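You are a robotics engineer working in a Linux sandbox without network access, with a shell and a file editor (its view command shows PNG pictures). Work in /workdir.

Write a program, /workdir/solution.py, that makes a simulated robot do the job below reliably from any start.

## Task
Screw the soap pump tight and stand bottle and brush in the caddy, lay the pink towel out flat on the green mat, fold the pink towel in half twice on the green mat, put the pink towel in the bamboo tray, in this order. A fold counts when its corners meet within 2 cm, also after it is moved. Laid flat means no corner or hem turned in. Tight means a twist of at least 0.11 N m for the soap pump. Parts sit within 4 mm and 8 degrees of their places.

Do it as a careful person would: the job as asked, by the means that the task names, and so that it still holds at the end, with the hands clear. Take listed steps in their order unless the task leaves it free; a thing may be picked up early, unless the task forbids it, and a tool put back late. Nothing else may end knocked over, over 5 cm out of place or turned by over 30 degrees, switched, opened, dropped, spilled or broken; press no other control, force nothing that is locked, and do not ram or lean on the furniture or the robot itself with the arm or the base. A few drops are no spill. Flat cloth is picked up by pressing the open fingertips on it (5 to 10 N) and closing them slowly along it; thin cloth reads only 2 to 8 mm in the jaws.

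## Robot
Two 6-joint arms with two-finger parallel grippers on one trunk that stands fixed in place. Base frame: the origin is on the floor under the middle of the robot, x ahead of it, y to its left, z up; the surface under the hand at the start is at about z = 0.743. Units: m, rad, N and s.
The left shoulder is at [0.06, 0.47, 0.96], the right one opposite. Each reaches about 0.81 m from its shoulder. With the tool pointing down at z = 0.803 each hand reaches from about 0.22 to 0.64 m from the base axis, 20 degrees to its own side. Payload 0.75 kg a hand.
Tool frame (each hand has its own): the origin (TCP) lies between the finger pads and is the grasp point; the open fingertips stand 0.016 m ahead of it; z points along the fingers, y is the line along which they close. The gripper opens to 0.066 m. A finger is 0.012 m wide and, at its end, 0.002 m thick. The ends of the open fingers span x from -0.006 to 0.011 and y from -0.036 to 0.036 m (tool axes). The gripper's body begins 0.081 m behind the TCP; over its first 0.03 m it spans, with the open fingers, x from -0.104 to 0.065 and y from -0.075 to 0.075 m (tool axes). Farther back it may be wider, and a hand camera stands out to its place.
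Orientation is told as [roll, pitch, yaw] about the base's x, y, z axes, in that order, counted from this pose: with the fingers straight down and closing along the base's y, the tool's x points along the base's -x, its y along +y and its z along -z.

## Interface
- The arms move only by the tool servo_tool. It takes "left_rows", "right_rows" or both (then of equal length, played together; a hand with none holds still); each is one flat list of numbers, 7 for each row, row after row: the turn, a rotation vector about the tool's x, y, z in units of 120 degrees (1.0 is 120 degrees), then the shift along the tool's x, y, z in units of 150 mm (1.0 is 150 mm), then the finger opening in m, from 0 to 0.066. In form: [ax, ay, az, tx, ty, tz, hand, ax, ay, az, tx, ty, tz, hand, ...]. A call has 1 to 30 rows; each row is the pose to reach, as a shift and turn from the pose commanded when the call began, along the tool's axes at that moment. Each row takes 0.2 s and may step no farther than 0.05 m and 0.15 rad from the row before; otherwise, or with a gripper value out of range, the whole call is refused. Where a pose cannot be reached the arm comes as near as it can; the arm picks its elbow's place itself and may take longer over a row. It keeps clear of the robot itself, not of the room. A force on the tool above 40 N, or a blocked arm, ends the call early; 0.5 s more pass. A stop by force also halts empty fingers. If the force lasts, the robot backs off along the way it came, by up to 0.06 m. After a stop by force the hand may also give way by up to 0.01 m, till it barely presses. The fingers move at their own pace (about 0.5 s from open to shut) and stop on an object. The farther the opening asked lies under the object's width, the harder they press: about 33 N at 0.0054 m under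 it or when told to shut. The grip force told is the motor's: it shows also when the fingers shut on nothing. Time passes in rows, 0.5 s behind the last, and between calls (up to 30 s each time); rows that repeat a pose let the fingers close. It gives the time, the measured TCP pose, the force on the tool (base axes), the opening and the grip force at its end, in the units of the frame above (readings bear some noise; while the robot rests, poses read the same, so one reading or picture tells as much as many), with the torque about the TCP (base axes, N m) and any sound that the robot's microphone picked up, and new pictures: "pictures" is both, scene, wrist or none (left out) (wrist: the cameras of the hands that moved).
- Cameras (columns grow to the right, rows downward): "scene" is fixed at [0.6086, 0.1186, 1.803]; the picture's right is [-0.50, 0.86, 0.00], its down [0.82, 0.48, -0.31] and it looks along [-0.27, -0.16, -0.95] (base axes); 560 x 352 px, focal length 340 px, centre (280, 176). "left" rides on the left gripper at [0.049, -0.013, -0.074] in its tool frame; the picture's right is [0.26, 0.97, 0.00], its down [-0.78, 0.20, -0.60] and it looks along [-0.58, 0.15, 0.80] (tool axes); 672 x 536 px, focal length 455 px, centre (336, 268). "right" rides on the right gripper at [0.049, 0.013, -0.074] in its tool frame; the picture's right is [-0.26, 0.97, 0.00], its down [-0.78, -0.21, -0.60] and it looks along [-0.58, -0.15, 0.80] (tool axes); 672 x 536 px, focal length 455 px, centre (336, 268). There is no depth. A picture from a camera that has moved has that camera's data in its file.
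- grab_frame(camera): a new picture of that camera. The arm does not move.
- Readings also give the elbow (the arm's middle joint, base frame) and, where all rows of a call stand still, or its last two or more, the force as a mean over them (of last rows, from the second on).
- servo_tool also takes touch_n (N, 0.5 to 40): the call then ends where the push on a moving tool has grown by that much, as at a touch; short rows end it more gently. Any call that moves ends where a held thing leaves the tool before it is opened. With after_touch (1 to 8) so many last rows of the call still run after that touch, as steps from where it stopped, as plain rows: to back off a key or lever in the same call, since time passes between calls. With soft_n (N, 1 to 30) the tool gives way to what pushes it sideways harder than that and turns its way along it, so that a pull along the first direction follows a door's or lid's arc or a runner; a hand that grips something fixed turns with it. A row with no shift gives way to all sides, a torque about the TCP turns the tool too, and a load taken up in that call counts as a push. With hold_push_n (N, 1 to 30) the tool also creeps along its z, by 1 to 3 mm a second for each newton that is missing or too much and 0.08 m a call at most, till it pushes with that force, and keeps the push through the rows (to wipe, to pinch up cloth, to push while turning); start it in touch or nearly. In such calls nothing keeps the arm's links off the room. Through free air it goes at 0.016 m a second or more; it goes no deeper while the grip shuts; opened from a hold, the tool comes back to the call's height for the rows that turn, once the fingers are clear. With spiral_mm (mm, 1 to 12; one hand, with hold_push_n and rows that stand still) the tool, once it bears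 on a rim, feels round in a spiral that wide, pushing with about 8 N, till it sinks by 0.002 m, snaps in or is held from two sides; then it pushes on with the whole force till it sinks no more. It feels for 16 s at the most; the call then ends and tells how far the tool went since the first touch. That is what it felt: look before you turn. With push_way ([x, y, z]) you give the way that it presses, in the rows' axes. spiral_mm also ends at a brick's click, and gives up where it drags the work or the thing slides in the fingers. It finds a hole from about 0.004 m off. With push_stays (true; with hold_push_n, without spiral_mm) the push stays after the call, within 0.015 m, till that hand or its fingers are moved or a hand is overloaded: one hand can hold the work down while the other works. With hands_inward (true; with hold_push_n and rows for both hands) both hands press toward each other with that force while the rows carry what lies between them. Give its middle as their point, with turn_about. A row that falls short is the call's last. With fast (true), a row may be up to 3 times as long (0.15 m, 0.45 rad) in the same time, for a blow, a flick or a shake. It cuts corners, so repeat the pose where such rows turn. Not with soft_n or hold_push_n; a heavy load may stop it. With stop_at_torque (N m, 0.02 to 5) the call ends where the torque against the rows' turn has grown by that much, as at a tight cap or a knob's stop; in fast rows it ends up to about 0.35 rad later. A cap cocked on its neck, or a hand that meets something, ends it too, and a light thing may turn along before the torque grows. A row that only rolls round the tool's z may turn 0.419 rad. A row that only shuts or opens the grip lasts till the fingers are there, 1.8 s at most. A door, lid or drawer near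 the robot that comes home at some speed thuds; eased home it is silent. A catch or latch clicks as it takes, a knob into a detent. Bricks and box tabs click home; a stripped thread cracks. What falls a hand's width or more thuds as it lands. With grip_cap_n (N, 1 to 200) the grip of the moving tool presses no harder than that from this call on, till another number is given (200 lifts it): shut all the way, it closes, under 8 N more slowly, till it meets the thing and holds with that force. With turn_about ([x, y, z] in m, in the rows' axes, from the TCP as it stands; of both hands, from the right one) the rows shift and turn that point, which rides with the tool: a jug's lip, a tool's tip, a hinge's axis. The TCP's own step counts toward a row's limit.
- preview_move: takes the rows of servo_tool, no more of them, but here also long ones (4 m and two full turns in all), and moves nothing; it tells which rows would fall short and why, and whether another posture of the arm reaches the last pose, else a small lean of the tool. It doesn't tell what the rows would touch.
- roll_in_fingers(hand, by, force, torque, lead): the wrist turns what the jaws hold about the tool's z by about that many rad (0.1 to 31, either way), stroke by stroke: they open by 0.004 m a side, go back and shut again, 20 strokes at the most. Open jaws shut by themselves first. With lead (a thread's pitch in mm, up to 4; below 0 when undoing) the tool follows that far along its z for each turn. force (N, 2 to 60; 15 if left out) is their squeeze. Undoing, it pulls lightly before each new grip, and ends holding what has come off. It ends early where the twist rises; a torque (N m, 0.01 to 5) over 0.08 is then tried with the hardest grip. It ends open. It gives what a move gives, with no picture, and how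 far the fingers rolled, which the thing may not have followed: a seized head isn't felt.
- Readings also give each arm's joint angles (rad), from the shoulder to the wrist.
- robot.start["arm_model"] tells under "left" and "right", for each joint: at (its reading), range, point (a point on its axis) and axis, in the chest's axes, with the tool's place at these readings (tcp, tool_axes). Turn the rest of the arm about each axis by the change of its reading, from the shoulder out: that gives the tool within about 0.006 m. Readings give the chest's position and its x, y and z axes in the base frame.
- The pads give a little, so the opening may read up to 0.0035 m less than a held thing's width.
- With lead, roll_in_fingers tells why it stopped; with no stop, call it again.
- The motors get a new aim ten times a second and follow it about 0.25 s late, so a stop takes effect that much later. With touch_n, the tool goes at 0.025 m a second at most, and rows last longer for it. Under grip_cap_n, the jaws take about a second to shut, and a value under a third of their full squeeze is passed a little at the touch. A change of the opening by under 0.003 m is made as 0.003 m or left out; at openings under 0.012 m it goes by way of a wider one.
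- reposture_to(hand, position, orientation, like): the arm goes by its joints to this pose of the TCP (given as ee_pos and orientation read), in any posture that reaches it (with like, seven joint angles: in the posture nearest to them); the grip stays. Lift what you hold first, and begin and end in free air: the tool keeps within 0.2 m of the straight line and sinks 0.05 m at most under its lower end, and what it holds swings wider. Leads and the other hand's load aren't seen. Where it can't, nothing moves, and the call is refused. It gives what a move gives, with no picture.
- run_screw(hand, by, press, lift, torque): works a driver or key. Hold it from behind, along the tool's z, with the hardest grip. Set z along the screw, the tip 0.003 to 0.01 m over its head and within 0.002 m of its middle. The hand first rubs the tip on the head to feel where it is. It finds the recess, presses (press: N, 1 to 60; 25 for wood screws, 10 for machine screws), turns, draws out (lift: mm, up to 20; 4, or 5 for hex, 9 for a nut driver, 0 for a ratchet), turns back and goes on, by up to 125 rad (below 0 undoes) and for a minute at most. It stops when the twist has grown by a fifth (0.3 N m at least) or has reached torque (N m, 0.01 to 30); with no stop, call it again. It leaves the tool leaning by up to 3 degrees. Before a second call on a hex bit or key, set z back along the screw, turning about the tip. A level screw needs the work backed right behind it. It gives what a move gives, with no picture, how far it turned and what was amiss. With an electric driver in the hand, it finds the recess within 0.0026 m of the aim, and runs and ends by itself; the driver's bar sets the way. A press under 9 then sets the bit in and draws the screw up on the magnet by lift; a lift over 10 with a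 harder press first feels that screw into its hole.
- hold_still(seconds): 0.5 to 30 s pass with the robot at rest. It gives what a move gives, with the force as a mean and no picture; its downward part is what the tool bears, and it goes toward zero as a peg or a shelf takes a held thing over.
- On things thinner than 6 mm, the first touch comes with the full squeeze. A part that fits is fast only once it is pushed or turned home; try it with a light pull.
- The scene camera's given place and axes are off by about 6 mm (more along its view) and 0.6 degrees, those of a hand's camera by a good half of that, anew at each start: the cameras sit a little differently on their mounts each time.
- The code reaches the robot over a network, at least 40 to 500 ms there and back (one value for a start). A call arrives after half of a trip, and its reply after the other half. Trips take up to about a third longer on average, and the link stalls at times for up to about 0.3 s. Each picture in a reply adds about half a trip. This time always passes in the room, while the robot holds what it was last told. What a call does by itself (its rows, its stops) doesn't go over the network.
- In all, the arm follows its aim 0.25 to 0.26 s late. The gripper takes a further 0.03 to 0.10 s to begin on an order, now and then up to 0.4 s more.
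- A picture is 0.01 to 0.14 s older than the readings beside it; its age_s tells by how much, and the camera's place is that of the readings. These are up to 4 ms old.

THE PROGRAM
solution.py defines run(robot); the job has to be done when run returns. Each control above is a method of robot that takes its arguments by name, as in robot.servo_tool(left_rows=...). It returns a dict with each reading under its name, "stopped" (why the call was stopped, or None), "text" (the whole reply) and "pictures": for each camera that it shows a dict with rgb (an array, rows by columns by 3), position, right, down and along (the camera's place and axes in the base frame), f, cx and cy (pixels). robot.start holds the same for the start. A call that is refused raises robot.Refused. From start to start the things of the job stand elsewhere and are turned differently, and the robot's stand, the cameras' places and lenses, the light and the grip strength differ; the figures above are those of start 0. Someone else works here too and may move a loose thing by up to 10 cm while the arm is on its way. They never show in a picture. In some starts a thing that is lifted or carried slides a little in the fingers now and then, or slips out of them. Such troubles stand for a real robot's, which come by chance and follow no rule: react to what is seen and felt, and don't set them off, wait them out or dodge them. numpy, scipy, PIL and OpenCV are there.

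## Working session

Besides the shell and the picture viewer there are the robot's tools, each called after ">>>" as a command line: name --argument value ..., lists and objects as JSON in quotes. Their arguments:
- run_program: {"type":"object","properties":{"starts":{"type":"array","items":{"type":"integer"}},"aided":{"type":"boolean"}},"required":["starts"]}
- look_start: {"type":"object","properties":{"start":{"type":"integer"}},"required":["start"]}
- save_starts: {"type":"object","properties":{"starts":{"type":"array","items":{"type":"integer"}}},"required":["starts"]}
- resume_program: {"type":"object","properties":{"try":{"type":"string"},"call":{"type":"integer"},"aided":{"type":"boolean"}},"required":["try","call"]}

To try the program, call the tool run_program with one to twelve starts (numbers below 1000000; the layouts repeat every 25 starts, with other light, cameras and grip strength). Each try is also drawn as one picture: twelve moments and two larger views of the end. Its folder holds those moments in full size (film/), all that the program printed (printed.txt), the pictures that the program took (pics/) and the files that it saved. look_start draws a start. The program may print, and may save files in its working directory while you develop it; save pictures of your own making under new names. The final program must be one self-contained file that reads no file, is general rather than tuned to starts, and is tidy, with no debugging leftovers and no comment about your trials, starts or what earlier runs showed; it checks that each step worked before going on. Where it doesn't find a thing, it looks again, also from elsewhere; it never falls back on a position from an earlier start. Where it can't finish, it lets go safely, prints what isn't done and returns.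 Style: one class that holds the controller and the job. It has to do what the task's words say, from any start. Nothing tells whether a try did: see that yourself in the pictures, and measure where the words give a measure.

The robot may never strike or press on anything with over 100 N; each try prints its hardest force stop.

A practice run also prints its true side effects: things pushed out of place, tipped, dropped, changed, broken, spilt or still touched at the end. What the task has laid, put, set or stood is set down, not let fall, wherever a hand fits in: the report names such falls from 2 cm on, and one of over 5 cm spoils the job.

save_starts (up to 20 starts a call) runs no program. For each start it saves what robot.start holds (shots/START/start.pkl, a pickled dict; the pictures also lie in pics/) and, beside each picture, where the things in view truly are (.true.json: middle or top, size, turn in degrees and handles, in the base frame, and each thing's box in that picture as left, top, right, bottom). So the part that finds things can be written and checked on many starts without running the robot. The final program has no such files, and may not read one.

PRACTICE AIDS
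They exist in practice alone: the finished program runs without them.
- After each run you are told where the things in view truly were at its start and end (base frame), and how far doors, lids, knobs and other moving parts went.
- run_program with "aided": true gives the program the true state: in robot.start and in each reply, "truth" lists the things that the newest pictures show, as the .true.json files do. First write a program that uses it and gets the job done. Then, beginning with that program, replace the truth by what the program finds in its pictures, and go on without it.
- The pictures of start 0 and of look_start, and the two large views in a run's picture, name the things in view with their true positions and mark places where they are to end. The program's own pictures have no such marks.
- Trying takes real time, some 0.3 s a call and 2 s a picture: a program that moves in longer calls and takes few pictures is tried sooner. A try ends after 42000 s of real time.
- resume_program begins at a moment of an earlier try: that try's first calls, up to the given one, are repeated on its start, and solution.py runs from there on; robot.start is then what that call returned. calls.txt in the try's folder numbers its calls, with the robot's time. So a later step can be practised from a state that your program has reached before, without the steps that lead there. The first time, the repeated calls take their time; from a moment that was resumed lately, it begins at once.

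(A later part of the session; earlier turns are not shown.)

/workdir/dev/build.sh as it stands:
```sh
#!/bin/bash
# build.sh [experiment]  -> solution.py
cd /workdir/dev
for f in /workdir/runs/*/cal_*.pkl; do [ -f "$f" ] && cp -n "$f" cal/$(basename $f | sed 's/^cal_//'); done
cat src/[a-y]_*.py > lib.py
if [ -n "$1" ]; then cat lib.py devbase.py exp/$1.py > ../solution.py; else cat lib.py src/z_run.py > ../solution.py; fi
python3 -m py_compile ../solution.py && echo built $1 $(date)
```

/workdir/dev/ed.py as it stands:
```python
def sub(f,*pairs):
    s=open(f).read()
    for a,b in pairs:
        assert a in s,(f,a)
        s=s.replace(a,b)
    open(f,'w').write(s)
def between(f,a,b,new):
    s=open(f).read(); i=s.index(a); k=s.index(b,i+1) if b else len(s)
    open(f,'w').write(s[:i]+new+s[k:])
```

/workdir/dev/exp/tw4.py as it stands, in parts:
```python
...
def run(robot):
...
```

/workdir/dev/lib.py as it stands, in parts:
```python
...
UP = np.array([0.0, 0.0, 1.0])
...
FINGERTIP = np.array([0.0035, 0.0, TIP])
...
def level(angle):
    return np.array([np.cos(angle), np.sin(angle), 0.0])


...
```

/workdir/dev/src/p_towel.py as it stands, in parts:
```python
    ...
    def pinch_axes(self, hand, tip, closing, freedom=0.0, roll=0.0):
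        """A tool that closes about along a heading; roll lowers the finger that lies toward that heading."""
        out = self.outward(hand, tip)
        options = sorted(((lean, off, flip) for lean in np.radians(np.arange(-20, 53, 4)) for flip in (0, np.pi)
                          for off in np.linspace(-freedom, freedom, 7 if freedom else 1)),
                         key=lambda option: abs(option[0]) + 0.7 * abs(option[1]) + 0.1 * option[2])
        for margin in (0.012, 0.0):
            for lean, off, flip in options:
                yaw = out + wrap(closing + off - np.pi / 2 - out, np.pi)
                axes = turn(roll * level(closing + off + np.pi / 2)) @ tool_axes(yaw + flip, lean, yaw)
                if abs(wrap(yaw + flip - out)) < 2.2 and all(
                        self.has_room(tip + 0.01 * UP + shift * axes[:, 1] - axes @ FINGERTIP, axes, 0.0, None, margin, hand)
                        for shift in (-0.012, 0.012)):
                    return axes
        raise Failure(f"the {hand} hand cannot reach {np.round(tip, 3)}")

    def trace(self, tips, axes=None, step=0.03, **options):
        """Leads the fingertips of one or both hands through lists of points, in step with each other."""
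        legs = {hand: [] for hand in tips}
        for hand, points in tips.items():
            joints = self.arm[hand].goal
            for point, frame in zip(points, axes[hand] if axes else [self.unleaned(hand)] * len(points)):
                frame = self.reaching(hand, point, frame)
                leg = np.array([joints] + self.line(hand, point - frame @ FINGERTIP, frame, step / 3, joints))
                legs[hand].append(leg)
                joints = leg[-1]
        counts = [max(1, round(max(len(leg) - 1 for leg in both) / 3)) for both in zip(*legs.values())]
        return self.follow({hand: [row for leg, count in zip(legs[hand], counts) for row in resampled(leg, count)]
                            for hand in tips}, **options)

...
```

```bash
cd /workdir/dev; python3 - <<'E'
from ed import *
sub('src/p_towel.py',("tip + 0.01 * UP + shift * axes[:, 1] - axes @ FINGERTIP","tip + 0.012 * UP + shift * level(closing) - axes @ FINGERTIP"))
E
./build.sh tw4; python3 /tmp/t.py 99; python3 /tmp/t.py 1 | head -170 | cut -c1-150
```

```text
built tw4 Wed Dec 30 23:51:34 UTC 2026
0 305.59999999999985
1 287.40000000000003
2 306.3999999999999
3 287.60000000000014
4 305.79999999999984
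5 287.80000000000007
6 305.79999999999995
7 287.60000000000014
0 305.59999999999985
[3.3] right 13 tip [ 510.4 -293.1 1006.8] lean 8 q [ 0.322  0.547  0.906  0.123  1.772 -0.113] maxstep 0.08
[6.2] right 9 tip [ 626. -218.  771.] lean 12 q [ 0.419  1.035  0.8   -0.     1.097  0.   ] maxstep 0.10
[7.5] right 3 tip [ 626. -218.  751.] lean 12 q [ 0.419  1.067  0.805 -0.     1.059  0.   ] maxstep 0.01
[7.5] press [0.] [[0.0, 0.0, 5.0]]
[10.6] right 12 tip [ 626. -218.  751.] lean 12 q [ 0.419  1.067  0.805 -0.     1.059  0.   ] maxstep 0.00
[11.7] right 2 tip [ 626. -218.  781.] lean 12 q [ 0.419  1.021  0.795 -0.     1.117  0.   ] maxstep 0.03
[11.7] width [3.0]
[15.8] right 17 tip [ 350.  -60. 1370.] lean 66 q [0.949 0.103 0.699 0.006 1.187 0.532] maxstep 0.12
[20.3] left 19 tip [ 262.6  246.  1001.9] lean 46 q [ 0.367 -0.467  2.375  0.86   1.008 -1.471] maxstep 0.08
[20.7] length 0.36
[24.8] right 17 tip [ 350. -200.  928.] lean 0 q [0.747 0.194 1.712 0.    1.236 0.328] maxstep 0.19
[26.9] left 7 tip [309.5 157.2 923.7] lean 7 q [ 0.849  0.263  1.633  0.102  1.327 -0.568] maxstep 0.13
[27.8] left 1 tip [309.5 157.2 923.2] lean 7 q [ 0.849  0.264  1.634  0.102  1.325 -0.568] maxstep 0.00
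[28.2] corner left [350.  50.   0.] [-0. -1. -0.]
[30.5] left 8 tip [350.  25. 764.] lean 0 q [ 0.997  0.851  1.177  0.     1.113 -0.574] maxstep 0.10
[31.8] left 3 tip [350.  25. 744.] lean 0 q [ 0.997  0.887  1.18   0.     1.074 -0.574] maxstep 0.01
[31.8] press [0.] [[0.0, 0.0, 5.0]]
[34.9] left 12 tip [350.  25. 744.] lean 0 q [ 0.997  0.887  1.18  -0.     1.074 -0.574] maxstep 0.00
[36.0] left 2 tip [350.  25. 774.] lean 0 q [ 0.997  0.834  1.174 -0.     1.133 -0.574] maxstep 0.03
[36.0] width [3.0]
[37.9] left 6 tip [ 350.   60. 1050.] lean 0 q [ 0.959  0.607  0.646 -0.     1.889 -0.611] maxstep 0.22
[41.7] left 8 tip [ 350.   60. 1370.] lean 66 q [ 0.962  0.102  0.702 -0.007  1.186 -0.61 ] maxstep 0.12
[44.6] right 11 tip [ 262.6 -246.  1001.9] lean 46 q [ 0.367 -0.467  2.375  0.86   1.008 -1.471] maxstep 0.16
[45.0] length 0.5
[48.5] left 14 tip [ 350.  200. 1068.] lean 0 q [ 0.756  0.139  1.313  0.     1.689 -0.814] maxstep 0.10
[50.6] right 7 tip [ 309.5 -157.2  923.7] lean 7 q [ 0.849  0.264  1.633  0.102  1.327 -0.568] maxstep 0.13
[51.5] right 1 tip [ 309.5 -157.2  923.2] lean 7 q [ 0.849  0.264  1.634  0.102  1.325 -0.568] maxstep 0.00
[51.9] corner right [350. -50.   0.] [0. 1. 0.]
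[54.2] right 8 tip [350. -25. 764.] lean 0 q [ 0.997  0.852  1.177  0.     1.113 -0.574] maxstep 0.10
[55.5] right 3 tip [350. -25. 744.] lean 0 q [ 0.997  0.888  1.18   0.     1.074 -0.574] maxstep 0.01
[55.5] press [0.] [[0.0, 0.0, 5.0]]
[58.6] right 12 tip [350. -25. 744.] lean 0 q [ 0.997  0.888  1.18  -0.     1.074 -0.574] maxstep 0.00
[59.7] right 2 tip [350. -25. 774.] lean 0 q [ 0.997  0.834  1.174 -0.     1.134 -0.574] maxstep 0.03
[59.7] width [3.0]
[63.0] left 13 tip [ 235.   237.5 1038. ] lean 0 q [ 0.933 -0.216  1.825  0.     1.532 -0.638] maxstep 0.07
[63.0] right 13 tip [ 235.  -227.5 1038. ] lean 0 q [ 0.953 -0.189  1.798 -0.     1.532 -0.618] maxstep 0.29
[66.9] left 16 tip [510.  237.5 763. ] lean 0 q [ 0.483  0.768  1.346  0.     1.027 -1.088] maxstep 0.08
[66.9] right 16 tip [ 510.  -227.5  763. ] lean 0 q [ 0.5    0.783  1.317  0.     1.042 -1.07 ] maxstep 0.08
[69.0] left 7 tip [535.  237.5 763. ] lean 0 q [ 0.461  0.84   1.203  0.     1.098 -1.11 ] maxstep 0.03
[70.5] left 4 tip [535.  237.5 940. ] lean 0 q [ 0.461  0.657  0.931  0.     1.554 -1.11 ] maxstep 0.13
[72.8] left 8 tip [243.8 163.  948. ] lean 15 q [ 0.966  0.216  1.638  0.111  1.523 -0.153] maxstep 0.12
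[73.2] flap [290.  75.   0.] [ 0.98  -0.199  0.   ]
[75.5] left 8 tip [313.4  70.3 760.7] lean 6 q [ 1.045  0.643  1.606 -0.102  0.828 -0.659] maxstep 0.09
[76.8] left 3 tip [313.4  70.3 740.7] lean 6 q [ 1.045  0.686  1.607 -0.106  0.784 -0.653] maxstep 0.01
[76.8] press [0.] [[0.0, 0.0, 5.0]]
[79.9] left 12 tip [339.7  64.9 742. ] lean 6 q [ 1.003  0.73   1.512 -0.097  0.832 -0.705] maxstep 0.01
[81.0] left 2 tip [339.7  64.9 772. ] lean 6 q [ 1.003  0.67   1.508 -0.092  0.897 -0.713] maxstep 0.03
[81.0] width [3.0]
[84.9] left 16 tip [ 601.5  207.5 1070. ] lean 27 q [ 0.458  0.595  0.678 -0.003  1.397 -1.313] maxstep 0.22
[84.9] right 16 tip [ 601.5 -157.5 1070. ] lean 33 q [ 0.529  0.605  0.698 -0.003  1.263 -1.041] maxstep 0.17
[89.2] left 18 tip [294.5 207.5 759. ] lean 0 q [ 0.85   0.399  2.088 -0.     0.654 -0.921] maxstep 0.18
[89.2] right 18 tip [ 294.5 -157.5  759. ] lean 0 q [ 0.933  0.484  1.923 -0.     0.735 -0.638] maxstep 0.16
[91.3] left 7 tip [270.  212.5 759. ] lean 0 q [ 0.895  0.358  2.167 -0.     0.617 -0.876] maxstep 0.02
[91.3] right 7 tip [ 269.5 -157.5  759. ] lean 0 q [ 0.986  0.452  1.984  0.     0.705 -0.585] maxstep 0.01
[92.8] left 4 tip [270.  212.5 940. ] lean 0 q [ 0.895 -0.021  1.948 -0.     1.214 -0.876] maxstep 0.15
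[92.8] right 4 tip [ 269.5 -157.5  940. ] lean 0 q [ 0.986  0.118  1.774  0.     1.25  -0.585] maxstep 0.14
[96.9] left 17 tip [ 269.6  584.4 1061.5] lean 5 q [-0.5  -0.45  1.95  0.    1.55  0.  ] maxstep 0.08
[96.9] right 16 tip [ 269.5 -584.4 1061.5] lean 5 q [-0.5  -0.45  1.95  0.    1.55  0.  ] maxstep 0.09
[96.9] --- again
[101.2] left 15 tip [520.1 239.2 940. ] lean 6 q [ 0.426  0.623  0.993  0.097  1.551 -0.265] maxstep 0.07
[101.2] right 18 tip [ 559.2 -162.1  940. ] lean 13 q [ 0.509  0.76   0.76   0.126  1.437 -0.385] maxstep 0.07
[103.1] left 6 tip [520.1 239.2 760.7] lean 6 q [ 0.426  0.822  1.252  0.109  1.096 -0.313] maxstep 0.09
[103.1] right 6 tip [ 559.2 -162.1  761. ] lean 7 q [ 0.511  1.076  0.745  0.123  1.294 -0.4  ] maxstep 0.08
[104.4] left 3 tip [520.1 239.2 740.7] lean 6 q [ 0.426  0.86   1.253  0.111  1.057 -0.318] maxstep 0.01
[104.4] right 3 tip [ 559.2 -162.1  741. ] lean 7 q [ 0.511  1.109  0.747  0.124  1.259 -0.404] maxstep 0.01
[104.4] press [0. 0.] [[0.0, 0.0, 5.0], [0.0, 0.0, 5.0]]
[107.5] left 12 tip [503.  218.5 742. ] lean 6 q [ 0.476  0.837  1.294  0.114  1.035 -0.271] maxstep 0.01
[107.5] right 12 tip [ 538.5 -145.   742.3] lean 7 q [ 0.555  1.056  0.85   0.125  1.204 -0.367] maxstep 0.01
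[108.6] left 2 tip [503.  218.5 772. ] lean 6 q [ 0.476  0.782  1.289  0.11   1.094 -0.263] maxstep 0.03
[108.6] right 2 tip [ 538.5 -145.   772.3] lean 7 q [ 0.555  1.007  0.843  0.123  1.26  -0.36 ] maxstep 0.03
[108.6] width [3.0, 3.0]
[112.3] left 15 tip [ 214.5  207.5 1070. ] lean 0 q [ 1.036 -0.168  1.67   0.     1.639  0.251] maxstep 0.22
[112.3] right 15 tip [ 214.5 -157.5 1070. ] lean 0 q [ 1.109 -0.022  1.509  0.     1.654  0.327] maxstep 0.21
[116.6] left 18 tip [521.5 207.5 755. ] lean 0 q [ 0.519  0.868  1.178  0.     1.096 -0.266] maxstep 0.09
[116.6] right 18 tip [ 521.5 -157.5  755. ] lean 0 q [ 0.596  0.971  0.972  0.     1.199 -0.185] maxstep 0.10
[118.7] left 7 tip [539.2 225.2 755. ] lean 0 q [ 0.474  0.893  1.127  0.     1.121 -0.311] maxstep 0.01
[118.7] right 7 tip [ 539.1 -175.2  755. ] lean 0 q [ 0.553  0.994  0.926  0.     1.222 -0.229] maxstep 0.01
[120.2] left 4 tip [539.2 225.2 940. ] lean 0 q [ 0.474  0.714  0.829  0.     1.599 -0.311] maxstep 0.15
[120.2] right 4 tip [ 539.1 -175.2  940. ] lean 3 q [ 0.553  0.795  0.68  -0.     1.614 -0.229] maxstep 0.13
[124.5] left 16 tip [ 269.6  584.4 1061.5] lean 5 q [-0.5  -0.45  1.95  0.    1.55  0.  ] maxstep 0.07
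[124.5] right 18 tip [ 269.5 -584.4 1061.5] lean 5 q [-0.5  -0.45  1.95  0.    1.55  0.  ] maxstep 0.07
[124.5] --- again
[129.6] left 21 tip [298.9 242.2 940. ] lean 10 q [ 0.681 -0.102  2.051  0.157  1.097 -1.644] maxstep 0.08
[129.6] right 22 tip [ 256.8 -162.1  940. ] lean 17 q [ 0.86  -0.019  1.977  0.298  1.056 -1.544] maxstep 0.07
[131.5] left 6 tip [298.9 242.2 761.4] lean 10 q [ 0.681  0.305  2.271  0.304  0.485 -1.843] maxstep 0.11
[131.5] right 6 tip [ 256.8 -162.1  762.1] lean 17 q [ 0.86   0.368  2.179  0.548  0.512 -1.883] maxstep 0.10
[132.8] left 3 tip [298.9 242.2 741.4] lean 10 q [ 0.681  0.369  2.273  0.347  0.422 -1.891] maxstep 0.02
[132.8] right 3 tip [ 256.8 -162.1  742.1] lean 17 q [ 0.86   0.428  2.179  0.61   0.462 -1.953] maxstep 0.02
[132.8] press [0. 0.] [[0.0, 0.0, 5.0], [0.0, 0.0, 5.0]]
[135.9] left 12 tip [319.7 225.2 742.7] lean 10 q [ 0.681  0.414  2.168  0.307  0.479 -1.847] maxstep 0.01
[135.9] right 12 tip [ 277.5 -145.   743.4] lean 17 q [ 0.847  0.474  2.073  0.548  0.516 -1.895] maxstep 0.01
[137.0] left 2 tip [319.7 225.2 772.7] lean 10 q [ 0.681  0.327  2.164  0.263  0.567 -1.795] maxstep 0.04
[137.0] right 2 tip [ 277.5 -145.   773.4] lean 17 q [ 0.847  0.391  2.071  0.48   0.59  -1.815] maxstep 0.04
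[137.0] width [3.0, 3.0]
[140.7] left 15 tip [ 601.5  207.5 1070. ] lean 27 q [ 0.458  0.586  0.696 -0.003  1.388 -1.705] maxstep 0.18
[140.7] right 15 tip [ 601.5 -157.5 1070. ] lean 33 q [ 0.53   0.588  0.733 -0.004  1.245 -1.84 ] maxstep 0.17
[145.2] left 19 tip [294.5 207.5 755. ] lean 0 q [ 0.852  0.407  2.094  0.     0.64  -1.312] maxstep 0.18
[145.2] right 19 tip [ 294.5 -157.5  755. ] lean 0 q [ 0.936  0.489  1.933  0.     0.72  -1.434] maxstep 0.20
[147.3] left 7 tip [273.8 221.5 755. ] lean 0 q [ 0.871  0.358  2.19   0.     0.593 -1.292] maxstep 0.02
[147.3] right 7 tip [ 277.1 -175.4  755. ] lean 0 q [ 0.945  0.436  2.038  0.     0.668 -1.425] maxstep 0.02
[148.8] left 4 tip [273.8 221.5 940. ] lean nan q [ 0.871 -0.038  1.97   0.     1.21  -1.292] maxstep 0.16
[148.8] right 4 tip [ 277.1 -175.4  940. ] lean 0 q [ 0.945  0.078  1.826  0.     1.238 -1.425] maxstep 0.15
[153.9] left 20 tip [ 269.6  584.4 1061.5] lean 5 q [-0.5  -0.45  1.95  0.    1.55  0.  ] maxstep 0.07
[153.9] right 22 tip [ 269.5 -584.4 1061.5] lean 5 q [-0.5  -0.45  1.95  0.    1.55  0.  ] maxstep 0.07
[153.9] --- fold
[157.8] left 16 tip [402.1 222.4 940. ] lean 0 q [ 0.633  0.26   1.575  0.     1.307 -0.908] maxstep 0.07
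[157.8] right 16 tip [ 413.9 -172.4  940. ] lean 0 q [ 0.705  0.394  1.371  0.     1.377 -0.896] maxstep 0.08
[158.2] midline left 0.0 spot [402.1 222.4 743. ]
[158.6] midline right 0.0 spot [ 413.9 -172.4  743. ]
[160.5] left 6 tip [402.1 222.4 764. ] lean 0 q [ 0.633  0.543  1.784  0.     0.815 -0.908] maxstep 0.09
[160.5] right 6 tip [ 413.9 -172.4  764. ] lean 0 q [ 0.705  0.643  1.588 -0.     0.91  -0.896] maxstep 0.09
[161.8] left 3 tip [402.1 222.4 744. ] lean 0 q [ 0.633  0.589  1.786 -0.     0.767 -0.908] maxstep 0.02
[161.8] right 3 tip [ 413.9 -172.4  744. ] lean 0 q [ 0.705  0.685  1.59  -0.     0.866 -0.896] maxstep 0.01
[161.8] press [0. 0.] [[0.0, 0.0, 5.0], [0.0, 0.0, 5.0]]
[164.9] left 12 tip [402.1 222.4 744. ] lean 0 q [ 0.633  0.589  1.786  0.     0.767 -0.908] maxstep 0.00
[164.9] right 12 tip [ 413.9 -172.4  744. ] lean 0 q [ 0.705  0.685  1.59  -0.     0.866 -0.896] maxstep 0.00
[166.0] left 2 tip [402.1 222.4 774. ] lean 0 q [ 0.633  0.521  1.781 -0.     0.84  -0.908] maxstep 0.04
[166.0] right 2 tip [ 413.9 -172.4  774. ] lean 0 q [ 0.705  0.623  1.585 -0.     0.933 -0.896] maxstep 0.03
[166.0] width [3.0, 3.0]
[168.1] left 7 tip [508.5 222.5 926.5] lean 0 q [ 0.51   0.587  1.097  0.     1.457 -1.06 ] maxstep 0.21
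[168.1] right 7 tip [ 508.5 -172.5  926.5] lean 0 q [ 0.591  0.707  0.886  0.     1.549 -0.98 ] maxstep 0.22
[170.8] left 10 tip [345.  222.5 763. ] lean 29 q [ 0.945  0.38   2.265 -1.155  0.439  0.428] maxstep 0.42
[170.8] right 10 tip [ 345.  -172.5  763. ] lean 29 q [ 1.029  0.457  2.1   -0.975  0.519  0.307] maxstep 0.33
[172.9] left 7 tip [331.8 222.5 763. ] lean 29 q [ 0.981  0.367  2.293 -1.167  0.448  0.477] maxstep 0.01
[172.9] right 7 tip [ 331.8 -172.5  763. ] lean 29 q [ 1.062  0.444  2.127 -0.986  0.526  0.35 ] maxstep 0.01
[174.4] left 4 tip [331.8 222.5 940. ] lean 0 q [ 0.746  0.089  1.811 -0.     1.241 -0.825] maxstep 0.63
[174.4] right 4 tip [ 331.8 -172.5  940. ] lean 0 q [ 0.836  0.2    1.661 -0.     1.281 -0.734] maxstep 0.49
[178.3] left 16 tip [ 269.6  584.4 1061.5] lean 5 q [-0.5  -0.45  1.95  0.    1.55  0.  ] maxstep 0.08
[178.3] right 16 tip [ 269.5 -584.4 1061.5] lean 5 q [-0.5  -0.45  1.95  0.    1.55  0.  ] maxstep 0.08
[178.3] --- fold2
[181.8] left 14 tip [334.4 192.6 935.2] lean 26 q [0.6   0.35  1.534 0.342 1.55  0.479] maxstep 0.08
[186.1] right 16 tip [ 334.4 -142.6  935.2] lean 26 q [0.687 0.449 1.375 0.366 1.577 0.578] maxstep 0.07
[188.0] left 4 tip [430.7 205.  940. ] lean 0 q [0.616 0.373 1.404 0.    1.365 0.616] maxstep 0.09
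[188.0] right 4 tip [ 430.7 -155.   940. ] lean 0 q [0.7   0.483 1.228 0.    1.431 0.7  ] maxstep 0.09
[189.9] left 6 tip [430.7 205.  773. ] lean 0 q [ 0.616  0.609  1.616 -0.     0.916  0.616] maxstep 0.08
[189.9] right 6 tip [ 430.7 -155.   773. ] lean 0 q [ 0.7    0.693  1.454 -0.     0.995  0.7  ] maxstep 0.08
[191.2] left 3 tip [430.7 205.  753. ] lean 0 q [ 0.616  0.651  1.621 -0.     0.87   0.616] maxstep 0.02
[191.2] right 3 tip [ 430.7 -155.   753. ] lean 0 q [ 0.7    0.732  1.458 -0.     0.952  0.7  ] maxstep 0.01
[191.2] press [0. 0.] [[0.0, 0.0, 5.0], [0.0, 0.0, 5.0]]
[192.5] left 3 tip [415.7 205.  753. ] lean 0 q [0.636 0.62  1.681 0.    0.84  0.636] maxstep 0.02
[192.5] right 3 tip [ 415.7 -155.   753. ] lean 0 q [0.72  0.701 1.52  0.    0.921 0.72 ] maxstep 0.02
[192.5] drag -0.015
[193.8] left 3 tip [430.7 205.  753. ] lean 0 q [0.616 0.651 1.621 0.    0.87  0.616] maxstep 0.02
[193.8] right 3 tip [ 430.7 -155.   753. ] lean 0 q [0.7   0.732 1.458 0.    0.952 0.7  ] maxstep 0.02
[193.8] drag 0.015
[195.3] left 4 tip [430.7 205.  940. ] lean 0 q [ 0.616  0.373  1.404 -0.     1.365  0.616] maxstep 0.14
[195.3] right 4 tip [ 430.7 -155.   940. ] lean 0 q [0.7   0.483 1.228 0.    1.431 0.7  ] maxstep 0.14
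[199.4] left 15 tip [ 269.6  584.4 1061.5] lean 5 q [-0.5  -0.45  1.95  0.    1.55  0.  ] maxstep 0.07
[199.4] right 17 tip [ 269.5 -584.4 1061.5] lean 5 q [-0.5  -0.45  1.95  0.    1.55  0.  ] maxstep 0.07
[204.7] right 23 tip [ 236.4   27.4 1023.5] lean 12 q [1.137 0.64  0.698 0.218 1.76  1.105] maxstep 0.07
[205.1] midline 0.0 spot [390.  25. 743.]
[206.8] right 5 tip [390.  25. 940.] lean 16 q [ 1.046  0.768  0.755 -0.19   1.41   1.066] maxstep 0.08
[208.7] right 6 tip [390.  25. 771.] lean 12 q [ 1.043  1.008  0.854 -0.196  1.179  1.109] maxstep 0.06
[210.0] right 3 tip [390.  25. 751.] lean 12 q [ 1.043  1.041  0.859 -0.199  1.143  1.117] maxstep 0.01
[210.0] press [0.] [[0.0, 0.0, 5.0]]
[213.1] right 12 tip [390.  25. 751.] lean 12 q [ 1.043  1.041  0.859 -0.199  1.143  1.117] maxstep 0.00
[214.2] right 2 tip [390.  25. 781.] lean 12 q [ 1.043  0.993  0.849 -0.194  1.199  1.105] maxstep 0.03
[214.2] width [3.0]
[216.7] right 9 tip [390.  162.5 990.5] lean 48 q [1.084 0.783 0.768 0.006 0.753 1.082] maxstep 0.18
[220.0] right 13 tip [390. -65. 775.] lean 29 q [0.735 0.638 1.666 0.683 0.599 0.208] maxstep 0.16
[222.1] right 7 tip [390.  -82.6 775. ] lean 29 q [0.705 0.61  1.722 0.714 0.591 0.146] maxstep 0.01
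[223.6] right 4 tip [390.  -82.6 940. ] lean 0 q [0.86  0.57  1.081 0.    1.491 0.86 ] maxstep 0.33
[228.1] left 1 tip [ 269.6  584.4 1061.5] lean 5 q [-0.5  -0.45  1.95  0.    1.55  0.  ] maxstep 0.00
[228.1] right 19 tip [ 269.5 -584.4 1061.5] lean 5 q [-0.5  -0.45  1.95  0.    1.55  0.  ] maxstep 0.07
[228.1] --- stow
[232.0] left 16 tip [378.6 222.6 923.4] lean 8 q [ 0.597  0.252  1.652  0.138  1.295 -1.039] maxstep 0.07
[233.1] left 2 tip [378.6 222.6 869.7] lean 8 q [ 0.597  0.322  1.74   0.146  1.138 -1.062] maxstep 0.08
[237.4] left 16 tip [ 269.6  584.4 1061.5] lean 5 q [-0.5  -0.45  1.95  0.    1.55  0.  ] maxstep 0.07
[242.7] right 23 tip [306.3  17.4 925.2] lean 17 q [0.981 0.788 0.779 0.301 1.624 0.917] maxstep 0.06/workdir/dev/mock.py:25: RuntimeWarning: invalid value encountered in arccos
  P,R=s.goal(h); s.say(h,len(p)-1,'tip',mm(P+R@FINGERTIP),'lean %.0f'%np.degrees(np.arccos(-R[2,2])),'q',p[-1],'maxstep %.2f'%np.abs(np.diff(p,axis=0)).max())
/workdir/dev/mock.py:25: RuntimeWarning: invalid value encountered in arccos
  P,R=s.goal(h); s.say(h,len(p)-1,'tip',mm(P+R@FINGERTIP),'lean %.0f'%np.degrees(np.arccos(-R[2,2])),'q',p[-1],'maxstep %.2f'%np.abs(np.diff(p,axis=0)).max())
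Exception ignored on flushing sys.stdout:
BrokenPipeError: [Errno 32] Broken pipe
```

```bash
cd /workdir/dev; python3 - <<'E'
from ed import *
sub('src/p_towel.py',("""        counts = [max(1, round(max(len(leg) - 1 for leg in both) / 3)) for both in zip(*legs.values())]
""","""        counts = [round(max(max(1, (len(leg) - 1) * max(1 / 3, np.abs(np.diff(leg, axis=0)).max() / 0.28)) for leg in both))
                  for both in zip(*legs.values())]
"""))
E
./build.sh tw4; python3 /tmp/t.py 99 2>/dev/null; python3 /tmp/t2.py 99 2>&1 | tail -3
```

```text
built tw4 0 308.7999999999998
1 290.00000000000006
2 308.19999999999993
3 290.60000000000014
4 305.99999999999983
5 288.00000000000006
6 306.5999999999999
7 291.2000000000001
22 ok t=235 cpu 0.4 ['ttle 0/0', 'pump 0/9', 'pump 38/0', 'pump 0/76', 'pump 0/11', 'pump 0/-168', 'pump 0/-168', 'pump 0/11', 'rush 7/0'] maxstep 3.43
23 ok t=244 cpu 1.6 ['ttle 0/0', 'pump 0/127', 'pump 38/0', 'pump 0/76', 'pump 0/11', 'pump 0/-168', 'pump 0/-168', 'pump 0/11', 'rush 11/-126'] maxstep 3.43
24 ok t=237 cpu 0.4 ['ttle 0/0', 'pump 0/-155', 'pump 38/0', 'pump 0/76', 'pump 0/11', 'pump 0/-168', 'pump 0/-168', 'pump 0/11', 'rush 7/0'] maxstep 3.43
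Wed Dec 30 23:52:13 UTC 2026
```

>>> run_program --starts '[0,1,9,36,100,101,102,103,104,105,106,107]' --aided true

```text
start 0: the program ran to its end; ended at 478 s after 280 calls; force stops 0; side effects: none; picture: runs/017_start0/film.png
truly, at the start (base frame, m): stone caddy middle [0.323, 0.336, 0.757], turned -95.0 degrees; soap bottle middle [0.481, 0.389, 0.794], turned 145.0 degrees; nail brush middle [0.439, 0.316, 0.773], turned -94.0 degrees; soap pump middle [0.336, 0.429, 0.753], turned 58.0 degrees; pink towel middle [0.608, -0.288, 0.766], its own corners [[0.627, -0.371, 0.743], [0.671, -0.278, 0.743], [0.59, -0.146, 0.743], [0.65, -0.344, 0.805]], 20% lying open; green mat top [0.38, -0.005, 0.743], turned -90.0 degrees; towel tray top [0.37, -0.395, 0.746], turned -90.0 degrees; bamboo tray middle [0.37, -0.395, 0.751], turned -90.0 degrees
truly, at the end (base frame, m): stone caddy middle [0.323, 0.336, 0.757], turned -95.0 degrees; soap bottle middle [0.311, 0.03, 0.797], turned 90.0 degrees; nail brush middle [0.439, 0.316, 0.773], turned -94.0 degrees; soap pump middle [0.459, 0.107, 0.764], turned 47.0 degrees; pink towel middle [0.608, -0.288, 0.766], its own corners [[0.627, -0.371, 0.743], [0.671, -0.278, 0.743], [0.59, -0.146, 0.743], [0.65, -0.344, 0.805]], 20% lying open; green mat top [0.38, -0.005, 0.743], turned -90.0 degrees; towel tray top [0.37, -0.395, 0.746], turned -90.0 degrees; bamboo tray middle [0.37, -0.395, 0.751], turned -90.0 degrees
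[224.2 r1189] RETRY the soap pump does not go into its place
[299.0 r1556] RETRY the soap bottle is not where it was
[377.9 r1931] RETRY the soap bottle is not where it was
[449.8 r2257] RETRY the soap bottle is not where it was
[477.4 r2385] FAIL the soap bottle is not where it was

start 1: the program ran to its end; ended at 287 s after 237 calls; force stops 0; side effects: none; picture: runs/017_start1/film.png
truly, at the start (base frame, m): stone caddy middle [0.296, 0.326, 0.757], turned -91.0 degrees; soap bottle middle [0.643, 0.304, 0.794], turned 84.0 degrees; nail brush middle [0.384, 0.435, 0.773], turned -124.0 degrees; soap pump middle [0.527, 0.312, 0.753], turned -164.0 degrees; pink towel middle [0.669, -0.269, 0.766], its own corners [[0.662, -0.347, 0.743], [0.741, -0.283, 0.743], [0.706, -0.124, 0.743], [0.702, -0.325, 0.813]], 20% lying open; green mat top [0.38, -0.005, 0.743], turned -90.0 degrees; towel tray top [0.37, -0.395, 0.746], turned -90.0 degrees; bamboo tray middle [0.37, -0.395, 0.751], turned -90.0 degrees
truly, at the end (base frame, m): stone caddy middle [0.296, 0.326, 0.757], turned -91.0 degrees; soap bottle middle [0.318, 0.031, 0.797], turned 39.0 degrees; nail brush middle [0.384, 0.435, 0.773], turned -124.0 degrees; soap pump middle [0.313, 0.032, 0.864], turned -108.0 degrees; pink towel middle [0.669, -0.269, 0.766], its own corners [[0.662, -0.347, 0.743], [0.741, -0.283, 0.743], [0.706, -0.124, 0.743], [0.702, -0.325, 0.813]], 20% lying open; green mat top [0.38, -0.005, 0.743], turned -90.0 degrees; towel tray top [0.37, -0.395, 0.746], turned -90.0 degrees; bamboo tray middle [0.37, -0.395, 0.751], turned -90.0 degrees
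[177.8 r1054] RETRY the soap pump is not between the fingers
[212.7 r1230] RETRY the soap bottle was not found
[214.3 r1235] RETRY the soap bottle was not found
[238.1 r1343] RETRY the soap bottle was not found
[261.8 r1457] RETRY the soap bottle was not found
[285.6 r1566] RETRY the soap bottle was not found
[287.3 r1573] FAIL the soap bottle was not found

start 9: the program ran to its end; ended at 474 s after 294 calls; force stops 0; side effects: none; picture: runs/017_start9/film.png
truly, at the start (base frame, m): stone caddy middle [0.294, 0.362, 0.757], turned -110.0 degrees; soap bottle middle [0.428, 0.371, 0.794], turned -100.0 degrees; nail brush middle [0.642, 0.382, 0.773], turned -155.0 degrees; soap pump middle [0.524, 0.304, 0.753], turned 122.0 degrees; pink towel middle [0.593, -0.274, 0.765], its own corners [[0.622, -0.346, 0.743], [0.662, -0.252, 0.743], [0.585, -0.125, 0.743], [0.643, -0.32, 0.799]], 21% lying open; green mat top [0.38, -0.005, 0.743], turned -90.0 degrees; towel tray top [0.37, -0.395, 0.746], turned -90.0 degrees; bamboo tray middle [0.37, -0.395, 0.751], turned -90.0 degrees
truly, at the end (base frame, m): stone caddy middle [0.294, 0.362, 0.757], turned -110.0 degrees; soap bottle middle [0.314, 0.029, 0.797], turned -156.0 degrees; nail brush middle [0.642, 0.382, 0.773], turned -155.0 degrees; soap pump middle [0.317, 0.025, 0.86], turned 38.0 degrees; pink towel middle [0.593, -0.274, 0.765], its own corners [[0.622, -0.346, 0.743], [0.662, -0.252, 0.743], [0.585, -0.125, 0.743], [0.643, -0.32, 0.799]], 21% lying open; green mat top [0.38, -0.005, 0.743], turned -90.0 degrees; towel tray top [0.37, -0.395, 0.746], turned -90.0 degrees; bamboo tray middle [0.37, -0.395, 0.751], turned -90.0 degrees
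[150.4 r 653] RETRY the soap bottle is not where it was
[364.7 r1886] RETRY the soap bottle with its pump was not found
[400.4 r2011] RETRY the soap bottle with its pump was not found
[436.0 r2133] RETRY the soap bottle with its pump was not found
[471.9 r2264] RETRY the soap bottle with its pump was not found
[474.2 r2269] FAIL the soap bottle with its pump was not found

start 36: the program ran to its end; ended at 526 s after 351 calls; force stops 0; side effects: none; picture: runs/017_start36/film.png
truly, at the start (base frame, m): stone caddy middle [0.281, 0.33, 0.757], turned -104.0 degrees; soap bottle middle [0.437, 0.315, 0.794], turned 53.0 degrees; nail brush middle [0.52, 0.417, 0.773], turned 18.0 degrees; soap pump middle [0.413, 0.43, 0.761], turned -62.0 degrees; pink towel middle [0.642, -0.253, 0.767], its own corners [[0.628, -0.326, 0.743], [0.708, -0.266, 0.743], [0.676, -0.116, 0.743], [0.691, -0.308, 0.796]], 19% lying open; green mat top [0.38, -0.005, 0.743], turned -90.0 degrees; towel tray top [0.37, -0.395, 0.746], turned -90.0 degrees
truly, at the end (base frame, m): stone caddy middle [0.281, 0.33, 0.757], turned -104.0 degrees; soap bottle middle [0.313, 0.035, 0.797], turned 7.0 degrees; nail brush middle [0.52, 0.417, 0.773], turned 18.0 degrees; soap pump middle [0.308, 0.038, 0.86], turned -123.0 degrees; pink towel middle [0.642, -0.253, 0.767], its own corners [[0.628, -0.326, 0.743], [0.708, -0.266, 0.743], [0.676, -0.116, 0.743], [0.691, -0.308, 0.796]], 19% lying open; green mat top [0.38, -0.005, 0.743], turned -90.0 degrees; towel tray top [0.37, -0.395, 0.746], turned -90.0 degrees; bamboo tray middle [0.37, -0.395, 0.751], turned -90.0 degrees
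[ 75.6 r 418] RETRY the soap bottle is not where it was
[140.5 r 782] RETRY the soap bottle is not where it was
[205.8 r1192] RETRY the soap bottle is not where it was
[425.2 r2625] RETRY the soap bottle with its pump was not found
[458.7 r2761] RETRY the soap bottle with its pump was not found
[491.4 r2886] RETRY the soap bottle with its pump was not found
[524.2 r3024] RETRY the soap bottle with its pump was not found
[526.2 r3032] FAIL the soap bottle with its pump was not found

start 100: the program ran to its end; ended at 756 s after 331 calls; force stops 0; side effects: none; picture: runs/017_start100/film.png
truly, at the start (base frame, m): stone caddy middle [0.323, 0.336, 0.757], turned -95.0 degrees; soap bottle middle [0.481, 0.389, 0.794], turned 145.0 degrees; nail brush middle [0.439, 0.316, 0.773], turned -94.0 degrees; soap pump middle [0.336, 0.429, 0.753], turned 58.0 degrees; pink towel middle [0.608, -0.288, 0.766], its own corners [[0.627, -0.371, 0.743], [0.671, -0.278, 0.743], [0.59, -0.146, 0.743], [0.65, -0.344, 0.805]], 20% lying open; green mat top [0.38, -0.005, 0.743], turned -90.0 degrees; towel tray top [0.37, -0.395, 0.746], turned -90.0 degrees; bamboo tray middle [0.37, -0.395, 0.751], turned -90.0 degrees
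truly, at the end (base frame, m): stone caddy middle [0.323, 0.336, 0.757], turned -95.0 degrees; soap bottle middle [0.481, 0.389, 0.794], turned 145.0 degrees; nail brush middle [0.439, 0.316, 0.773], turned -94.0 degrees; soap pump middle [0.336, 0.429, 0.753], turned 58.0 degrees; pink towel middle [0.364, -0.387, 0.76], its own corners [[0.248, -0.304, 0.749], [0.258, -0.3, 0.76], [0.296, -0.399, 0.749], [0.252, -0.345, 0.749]], 27% lying open; green mat top [0.38, -0.005, 0.743], turned -90.0 degrees; towel tray top [0.369, -0.396, 0.746], turned -90.0 degrees; bamboo tray middle [0.369, -0.396, 0.751], turned -90.0 degrees; teal t-shirt middle [0.437, 0.72, 0.742], its own corners (two of the hem, then the upper outer ends) [[0.205, 0.553, 0.742], [0.205, 0.886, 0.742], [0.551, 0.972, 0.743], [0.551, 0.467, 0.743]], the middle of its top edge [0.639, 0.72, 0.742], 100% lying open
[611.2 r7348] FLAT 0.97
[643.9 r7489] FOLD [[471, 191, 746], [473, 193, 751], [465, -242, 752], [481, -242, 746]]
[695.3 r7782] FOLD [[457, 86, 746], [458, 89, 751], [449, 34, 746], [428, 81, 746]]
[751.6 r8119] TRAY [[248, -304, 749], [258, -300, 760], [296, -399, 749], [252, -345, 749]]

start 101: the program ran to its end; ended at 363 s after 202 calls; force stops 4, the hardest at 69 N; side effects: none; picture: runs/017_start101/film.png
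truly, at the start (base frame, m): stone caddy middle [0.296, 0.326, 0.757], turned -91.0 degrees; soap bottle middle [0.643, 0.304, 0.794], turned 84.0 degrees; nail brush middle [0.384, 0.435, 0.773], turned -124.0 degrees; soap pump middle [0.527, 0.312, 0.753], turned -164.0 degrees; pink towel middle [0.669, -0.269, 0.766], its own corners [[0.662, -0.347, 0.743], [0.741, -0.283, 0.743], [0.706, -0.124, 0.743], [0.702, -0.325, 0.813]], 20% lying open; green mat top [0.38, -0.005, 0.743], turned -90.0 degrees; towel tray top [0.37, -0.395, 0.746], turned -90.0 degrees; bamboo tray middle [0.37, -0.395, 0.751], turned -90.0 degrees
truly, at the end (base frame, m): stone caddy middle [0.296, 0.326, 0.757], turned -91.0 degrees; soap bottle middle [0.643, 0.304, 0.794], turned 84.0 degrees; nail brush middle [0.384, 0.435, 0.773], turned -124.0 degrees; soap pump middle [0.527, 0.312, 0.753], turned -164.0 degrees; pink towel middle [0.355, -0.412, 0.76], its own corners [[0.197, -0.473, 0.769], [0.28, -0.333, 0.771], [0.297, -0.333, 0.749], [0.289, -0.438, 0.749]], 30% lying open; green mat top [0.38, -0.005, 0.743], turned -90.0 degrees; towel tray top [0.37, -0.395, 0.746], turned -90.0 degrees; bamboo tray middle [0.37, -0.395, 0.751], turned -90.0 degrees; teal t-shirt middle [0.437, 0.72, 0.742], its own corners (two of the hem, then the upper outer ends) [[0.205, 0.553, 0.742], [0.205, 0.886, 0.742], [0.551, 0.972, 0.743], [0.551, 0.467, 0.743]], the middle of its top edge [0.639, 0.72, 0.742], 100% lying open
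[238.1 r3198] FLAT 0.95
[272.3 r3549] FOLD [[477, 187, 753], [463, 185, 760], [464, -247, 752], [476, -246, 746]]
[314.9 r3895] FOLD [[402, 59, 745], [465, 83, 770], [445, 78, 746], [400, 14, 745]]
[360.6 r4324] TRAY [[197, -473, 769], [280, -333, 771], [297, -333, 749], [289, -438, 749]]

start 102: the program ran to its end; ended at 358 s after 192 calls; force stops 0; side effects: none; picture: runs/017_start102/film.png
truly, at the start (base frame, m): stone caddy middle [0.318, 0.327, 0.757], turned -92.0 degrees; soap bottle middle [0.471, 0.311, 0.794], turned -99.0 degrees; nail brush middle [0.373, 0.415, 0.773], turned 129.0 degrees; soap pump middle [0.564, 0.314, 0.753], turned -39.0 degrees; pink towel middle [0.623, -0.269, 0.765], its own corners [[0.632, -0.345, 0.743], [0.689, -0.262, 0.743], [0.626, -0.123, 0.743], [0.663, -0.326, 0.806]], 21% lying open; green mat top [0.38, -0.005, 0.743], turned -90.0 degrees; towel tray top [0.37, -0.395, 0.746], turned -90.0 degrees; bamboo tray middle [0.37, -0.395, 0.751], turned -90.0 degrees
truly, at the end (base frame, m): stone caddy middle [0.318, 0.327, 0.757], turned -92.0 degrees; soap bottle middle [0.471, 0.311, 0.794], turned -99.0 degrees; nail brush middle [0.373, 0.415, 0.773], turned 129.0 degrees; soap pump middle [0.564, 0.314, 0.753], turned -39.0 degrees; pink towel middle [0.376, -0.397, 0.762], its own corners [[0.272, -0.335, 0.754], [0.27, -0.335, 0.76], [0.326, -0.399, 0.749], [0.244, -0.354, 0.753]], 25% lying open; green mat top [0.38, -0.005, 0.743], turned -90.0 degrees; towel tray top [0.37, -0.396, 0.746], turned -90.0 degrees; bamboo tray middle [0.37, -0.396, 0.751], turned -90.0 degrees; teal t-shirt middle [0.437, 0.72, 0.742], its own corners (two of the hem, then the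 upper outer ends) [[0.205, 0.553, 0.742], [0.205, 0.886, 0.742], [0.551, 0.972, 0.743], [0.551, 0.467, 0.743]], the middle of its top edge [0.639, 0.72, 0.742], 100% lying open
[ 92.8 r1036] RETRY the towel slipped from the fingers
[241.6 r2948] FLAT 0.96
[268.7 r3191] FOLD [[462, 186, 746], [458, 194, 752], [455, -234, 751], [407, -189, 746]]
[308.0 r3513] FOLD [[450, 64, 751], [444, 71, 756], [463, 22, 746], [445, 77, 749]]
[355.2 r3936] TRAY [[272, -335, 754], [270, -335, 760], [326, -399, 749], [244, -354, 753]]

start 103: the program ran to its end; ended at 256 s after 128 calls; force stops 0; side effects: guest towel is still touched; picture: runs/017_start103/film.png
truly, at the start (base frame, m): stone caddy middle [0.351, 0.332, 0.757], turned -110.0 degrees; soap bottle middle [0.636, 0.335, 0.794], turned -66.0 degrees; nail brush middle [0.465, 0.317, 0.773], turned 95.0 degrees; soap pump middle [0.538, 0.422, 0.753], turned -82.0 degrees; pink towel middle [0.644, -0.282, 0.765], its own corners [[0.685, -0.366, 0.743], [0.707, -0.257, 0.743], [0.628, -0.142, 0.743], [0.687, -0.354, 0.796]], 21% lying open; green mat top [0.43, -0.005, 0.743], turned -90.0 degrees; towel tray top [0.42, -0.395, 0.746], turned -90.0 degrees; bamboo tray middle [0.42, -0.395, 0.751], turned -90.0 degrees
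truly, at the end (base frame, m): stone caddy middle [0.351, 0.332, 0.757], turned -110.0 degrees; soap bottle middle [0.636, 0.335, 0.794], turned -66.0 degrees; nail brush middle [0.465, 0.317, 0.773], turned 95.0 degrees; soap pump middle [0.538, 0.422, 0.753], turned -82.0 degrees; pink towel middle [0.425, -0.028, 0.751], its own corners [[0.542, 0.182, 0.746], [0.32, 0.19, 0.746], [0.281, -0.239, 0.748], [0.545, -0.248, 0.746]], 89% lying open; green mat top [0.43, -0.005, 0.743], turned -90.0 degrees; towel tray top [0.42, -0.395, 0.746], turned -90.0 degrees; bamboo tray middle [0.42, -0.395, 0.751], turned -90.0 degrees
[241.8 r3020] FLAT 0.97
[255.3 r3111] RETRY the towel could not be picked up

start 104: the program ran to its end; ended at 1113 s after 504 calls; force stops 0; side effects: none; picture: runs/017_start104/film.png
truly, at the start (base frame, m): stone caddy middle [0.452, 0.424, 0.757], turned -177.0 degrees; soap bottle middle [0.387, 0.31, 0.794], turned -93.0 degrees; nail brush middle [0.651, 0.266, 0.773], turned -64.0 degrees; soap pump middle [0.63, 0.415, 0.753], turned -33.0 degrees; pink towel middle [0.634, -0.274, 0.769], its own corners [[0.618, -0.348, 0.742], [0.701, -0.291, 0.743], [0.667, -0.14, 0.743], [0.673, -0.276, 0.807]], 18% lying open; green mat top [0.43, -0.005, 0.743], turned -90.0 degrees; towel tray top [0.42, -0.395, 0.746], turned -90.0 degrees; teal t-shirt middle [0.487, 0.72, 0.742], its own corners (two of the hem, then the upper outer ends) [[0.255, 0.553, 0.742], [0.255, 0.886, 0.742], [0.601, 0.972, 0.743], [0.601, 0.467, 0.743]], the middle of its top edge [0.689, 0.72, 0.742], 100% lying open
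truly, at the end (base frame, m): stone caddy middle [0.452, 0.424, 0.757], turned -177.0 degrees; soap bottle middle [0.387, 0.31, 0.794], turned -93.0 degrees; nail brush middle [0.651, 0.266, 0.773], turned -64.0 degrees; soap pump middle [0.63, 0.415, 0.753], turned -33.0 degrees; pink towel middle [0.429, -0.386, 0.758], its own corners [[0.406, -0.329, 0.749], [0.331, -0.309, 0.749], [0.32, -0.306, 0.753], [0.323, -0.313, 0.759]], 28% lying open; green mat top [0.43, -0.005, 0.743], turned -90.0 degrees; towel tray top [0.42, -0.396, 0.746], turned -90.0 degrees; bamboo tray middle [0.42, -0.396, 0.751], turned -90.0 degrees; teal t-shirt middle [0.487, 0.72, 0.742], its own corners (two of the hem, then the upper outer ends) [[0.255, 0.553, 0.742], [0.255, 0.886, 0.742], [0.601, 0.972, 0.743], [0.601, 0.467, 0.743]], the middle of its top edge [0.689, 0.72, 0.742], 100% lying open
[143.2 r1731] RETRY the towel slipped from the fingers
[972.4 r10702] FLAT 0.95
[1004.4 r10889] FOLD [[454, -246, 753], [469, -244, 746], [466, 191, 748], [459, 190, 754]]
[1058.0 r11223] FOLD [[460, 42, 746], [443, 75, 746], [439, 88, 749], [440, 83, 756]]
[1109.4 r11546] TRAY [[406, -329, 749], [331, -309, 749], [320, -306, 753], [323, -313, 759]]

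start 105: the program ran to its end; ended at 523 s after 252 calls; force stops 1, the hardest at 44 N; side effects: none; picture: runs/017_start105/film.png
truly, at the start (base frame, m): stone caddy middle [0.284, 0.33, 0.757], turned -97.0 degrees; soap bottle middle [0.413, 0.376, 0.794], turned -164.0 degrees; nail brush middle [0.353, 0.48, 0.773], turned -92.0 degrees; soap pump middle [0.51, 0.29, 0.753], turned 64.0 degrees; pink towel middle [0.632, -0.25, 0.767], its own corners [[0.628, -0.329, 0.743], [0.698, -0.251, 0.743], [0.63, -0.104, 0.744], [0.694, -0.275, 0.799]], 20% lying open; green mat top [0.38, -0.005, 0.743], turned -90.0 degrees; towel tray top [0.37, -0.395, 0.746], turned -90.0 degrees; bamboo tray middle [0.37, -0.395, 0.751], turned -90.0 degrees
truly, at the end (base frame, m): stone caddy middle [0.284, 0.33, 0.757], turned -97.0 degrees; soap bottle middle [0.413, 0.376, 0.794], turned -164.0 degrees; nail brush middle [0.353, 0.48, 0.773], turned -92.0 degrees; soap pump middle [0.51, 0.29, 0.753], turned 64.0 degrees; pink towel middle [0.371, -0.401, 0.759], its own corners [[0.267, -0.323, 0.749], [0.233, -0.354, 0.762], [0.272, -0.344, 0.749], [0.293, -0.366, 0.749]], 30% lying open; green mat top [0.38, -0.005, 0.743], turned -90.0 degrees; towel tray top [0.368, -0.396, 0.746], turned -90.0 degrees; bamboo tray middle [0.368, -0.396, 0.751], turned -90.0 degrees; teal t-shirt middle [0.437, 0.72, 0.742], its own corners (two of the hem, then the upper outer ends) [[0.205, 0.553, 0.742], [0.205, 0.886, 0.742], [0.551, 0.972, 0.743], [0.551, 0.467, 0.743]], the middle of its top edge [0.639, 0.72, 0.742], 100% lying open
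[392.5 r4540] FLAT 0.94
[420.1 r4807] FOLD [[470, 193, 752], [483, 190, 749], [487, -242, 746], [449, -239, 760]]
[467.0 r5166] FOLD [[468, 62, 749], [456, 88, 750], [455, 39, 746], [424, 37, 746]]
[517.4 r5529] TRAY [[267, -323, 749], [233, -354, 762], [272, -344, 749], [293, -366, 749]]

start 106: the program ran to its end; ended at 255 s after 132 calls; force stops 1, the hardest at 61 N; side effects: none; picture: runs/017_start106/film.png
truly, at the start (base frame, m): stone caddy middle [0.283, 0.34, 0.757], turned -65.0 degrees; soap bottle middle [0.561, 0.325, 0.794], turned -143.0 degrees; nail brush middle [0.466, 0.305, 0.773], turned 9.0 degrees; soap pump middle [0.465, 0.382, 0.753], turned -140.0 degrees; pink towel middle [0.605, -0.322, 0.765], its own corners [[0.577, -0.397, 0.743], [0.674, -0.341, 0.743], [0.676, -0.194, 0.743], [0.582, -0.399, 0.8]], 20% lying open; green mat top [0.38, -0.005, 0.743], turned -90.0 degrees; towel tray top [0.37, -0.395, 0.746], turned -90.0 degrees; bamboo tray middle [0.37, -0.395, 0.751], turned -90.0 degrees
truly, at the end (base frame, m): stone caddy middle [0.283, 0.34, 0.757], turned -65.0 degrees; soap bottle middle [0.561, 0.325, 0.794], turned -143.0 degrees; nail brush middle [0.466, 0.305, 0.773], turned 9.0 degrees; soap pump middle [0.465, 0.382, 0.753], turned -140.0 degrees; pink towel middle [0.372, -0.022, 0.747], its own corners [[0.255, 0.198, 0.753], [0.529, 0.175, 0.746], [0.519, -0.225, 0.746], [0.247, -0.232, 0.746]], 89% lying open; green mat top [0.38, -0.005, 0.743], turned -90.0 degrees; towel tray top [0.37, -0.395, 0.746], turned -90.0 degrees; bamboo tray middle [0.37, -0.395, 0.751], turned -90.0 degrees
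[241.9 r2519] FLAT 0.93
[254.3 r2603] RETRY the towel could not be picked up

start 107: the program ran to its end; ended at 443 s after 238 calls; force stops 0; side effects: guest towel is still touched; picture: runs/017_start107/film.png
truly, at the start (base frame, m): stone caddy middle [0.318, 0.373, 0.757], turned -94.0 degrees; soap bottle middle [0.557, 0.359, 0.794], turned -137.0 degrees; nail brush middle [0.5, 0.467, 0.773], turned -123.0 degrees; soap pump middle [0.278, 0.465, 0.753], turned -59.0 degrees; pink towel middle [0.621, -0.244, 0.769], its own corners [[0.607, -0.316, 0.743], [0.688, -0.258, 0.743], [0.65, -0.104, 0.743], [0.645, -0.299, 0.805]], 19% lying open; green mat top [0.38, 0.045, 0.743], turned -90.0 degrees; towel tray top [0.37, -0.345, 0.746], turned -90.0 degrees; bamboo tray middle [0.37, -0.345, 0.751], turned -90.0 degrees
truly, at the end (base frame, m): stone caddy middle [0.318, 0.373, 0.757], turned -94.0 degrees; soap bottle middle [0.557, 0.359, 0.794], turned -137.0 degrees; nail brush middle [0.5, 0.467, 0.773], turned -123.0 degrees; soap pump middle [0.278, 0.465, 0.753], turned -59.0 degrees; pink towel middle [0.38, 0.023, 0.75], its own corners [[0.247, -0.194, 0.748], [0.524, -0.176, 0.746], [0.501, 0.244, 0.746], [0.278, 0.234, 0.746]], 88% lying open; green mat top [0.38, 0.045, 0.743], turned -90.0 degrees; towel tray top [0.37, -0.345, 0.746], turned -90.0 degrees; bamboo tray middle [0.37, -0.345, 0.751], turned -90.0 degrees
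[429.9 r6217] FLAT 0.95
[442.5 r6284] RETRY the towel could not be picked up
```

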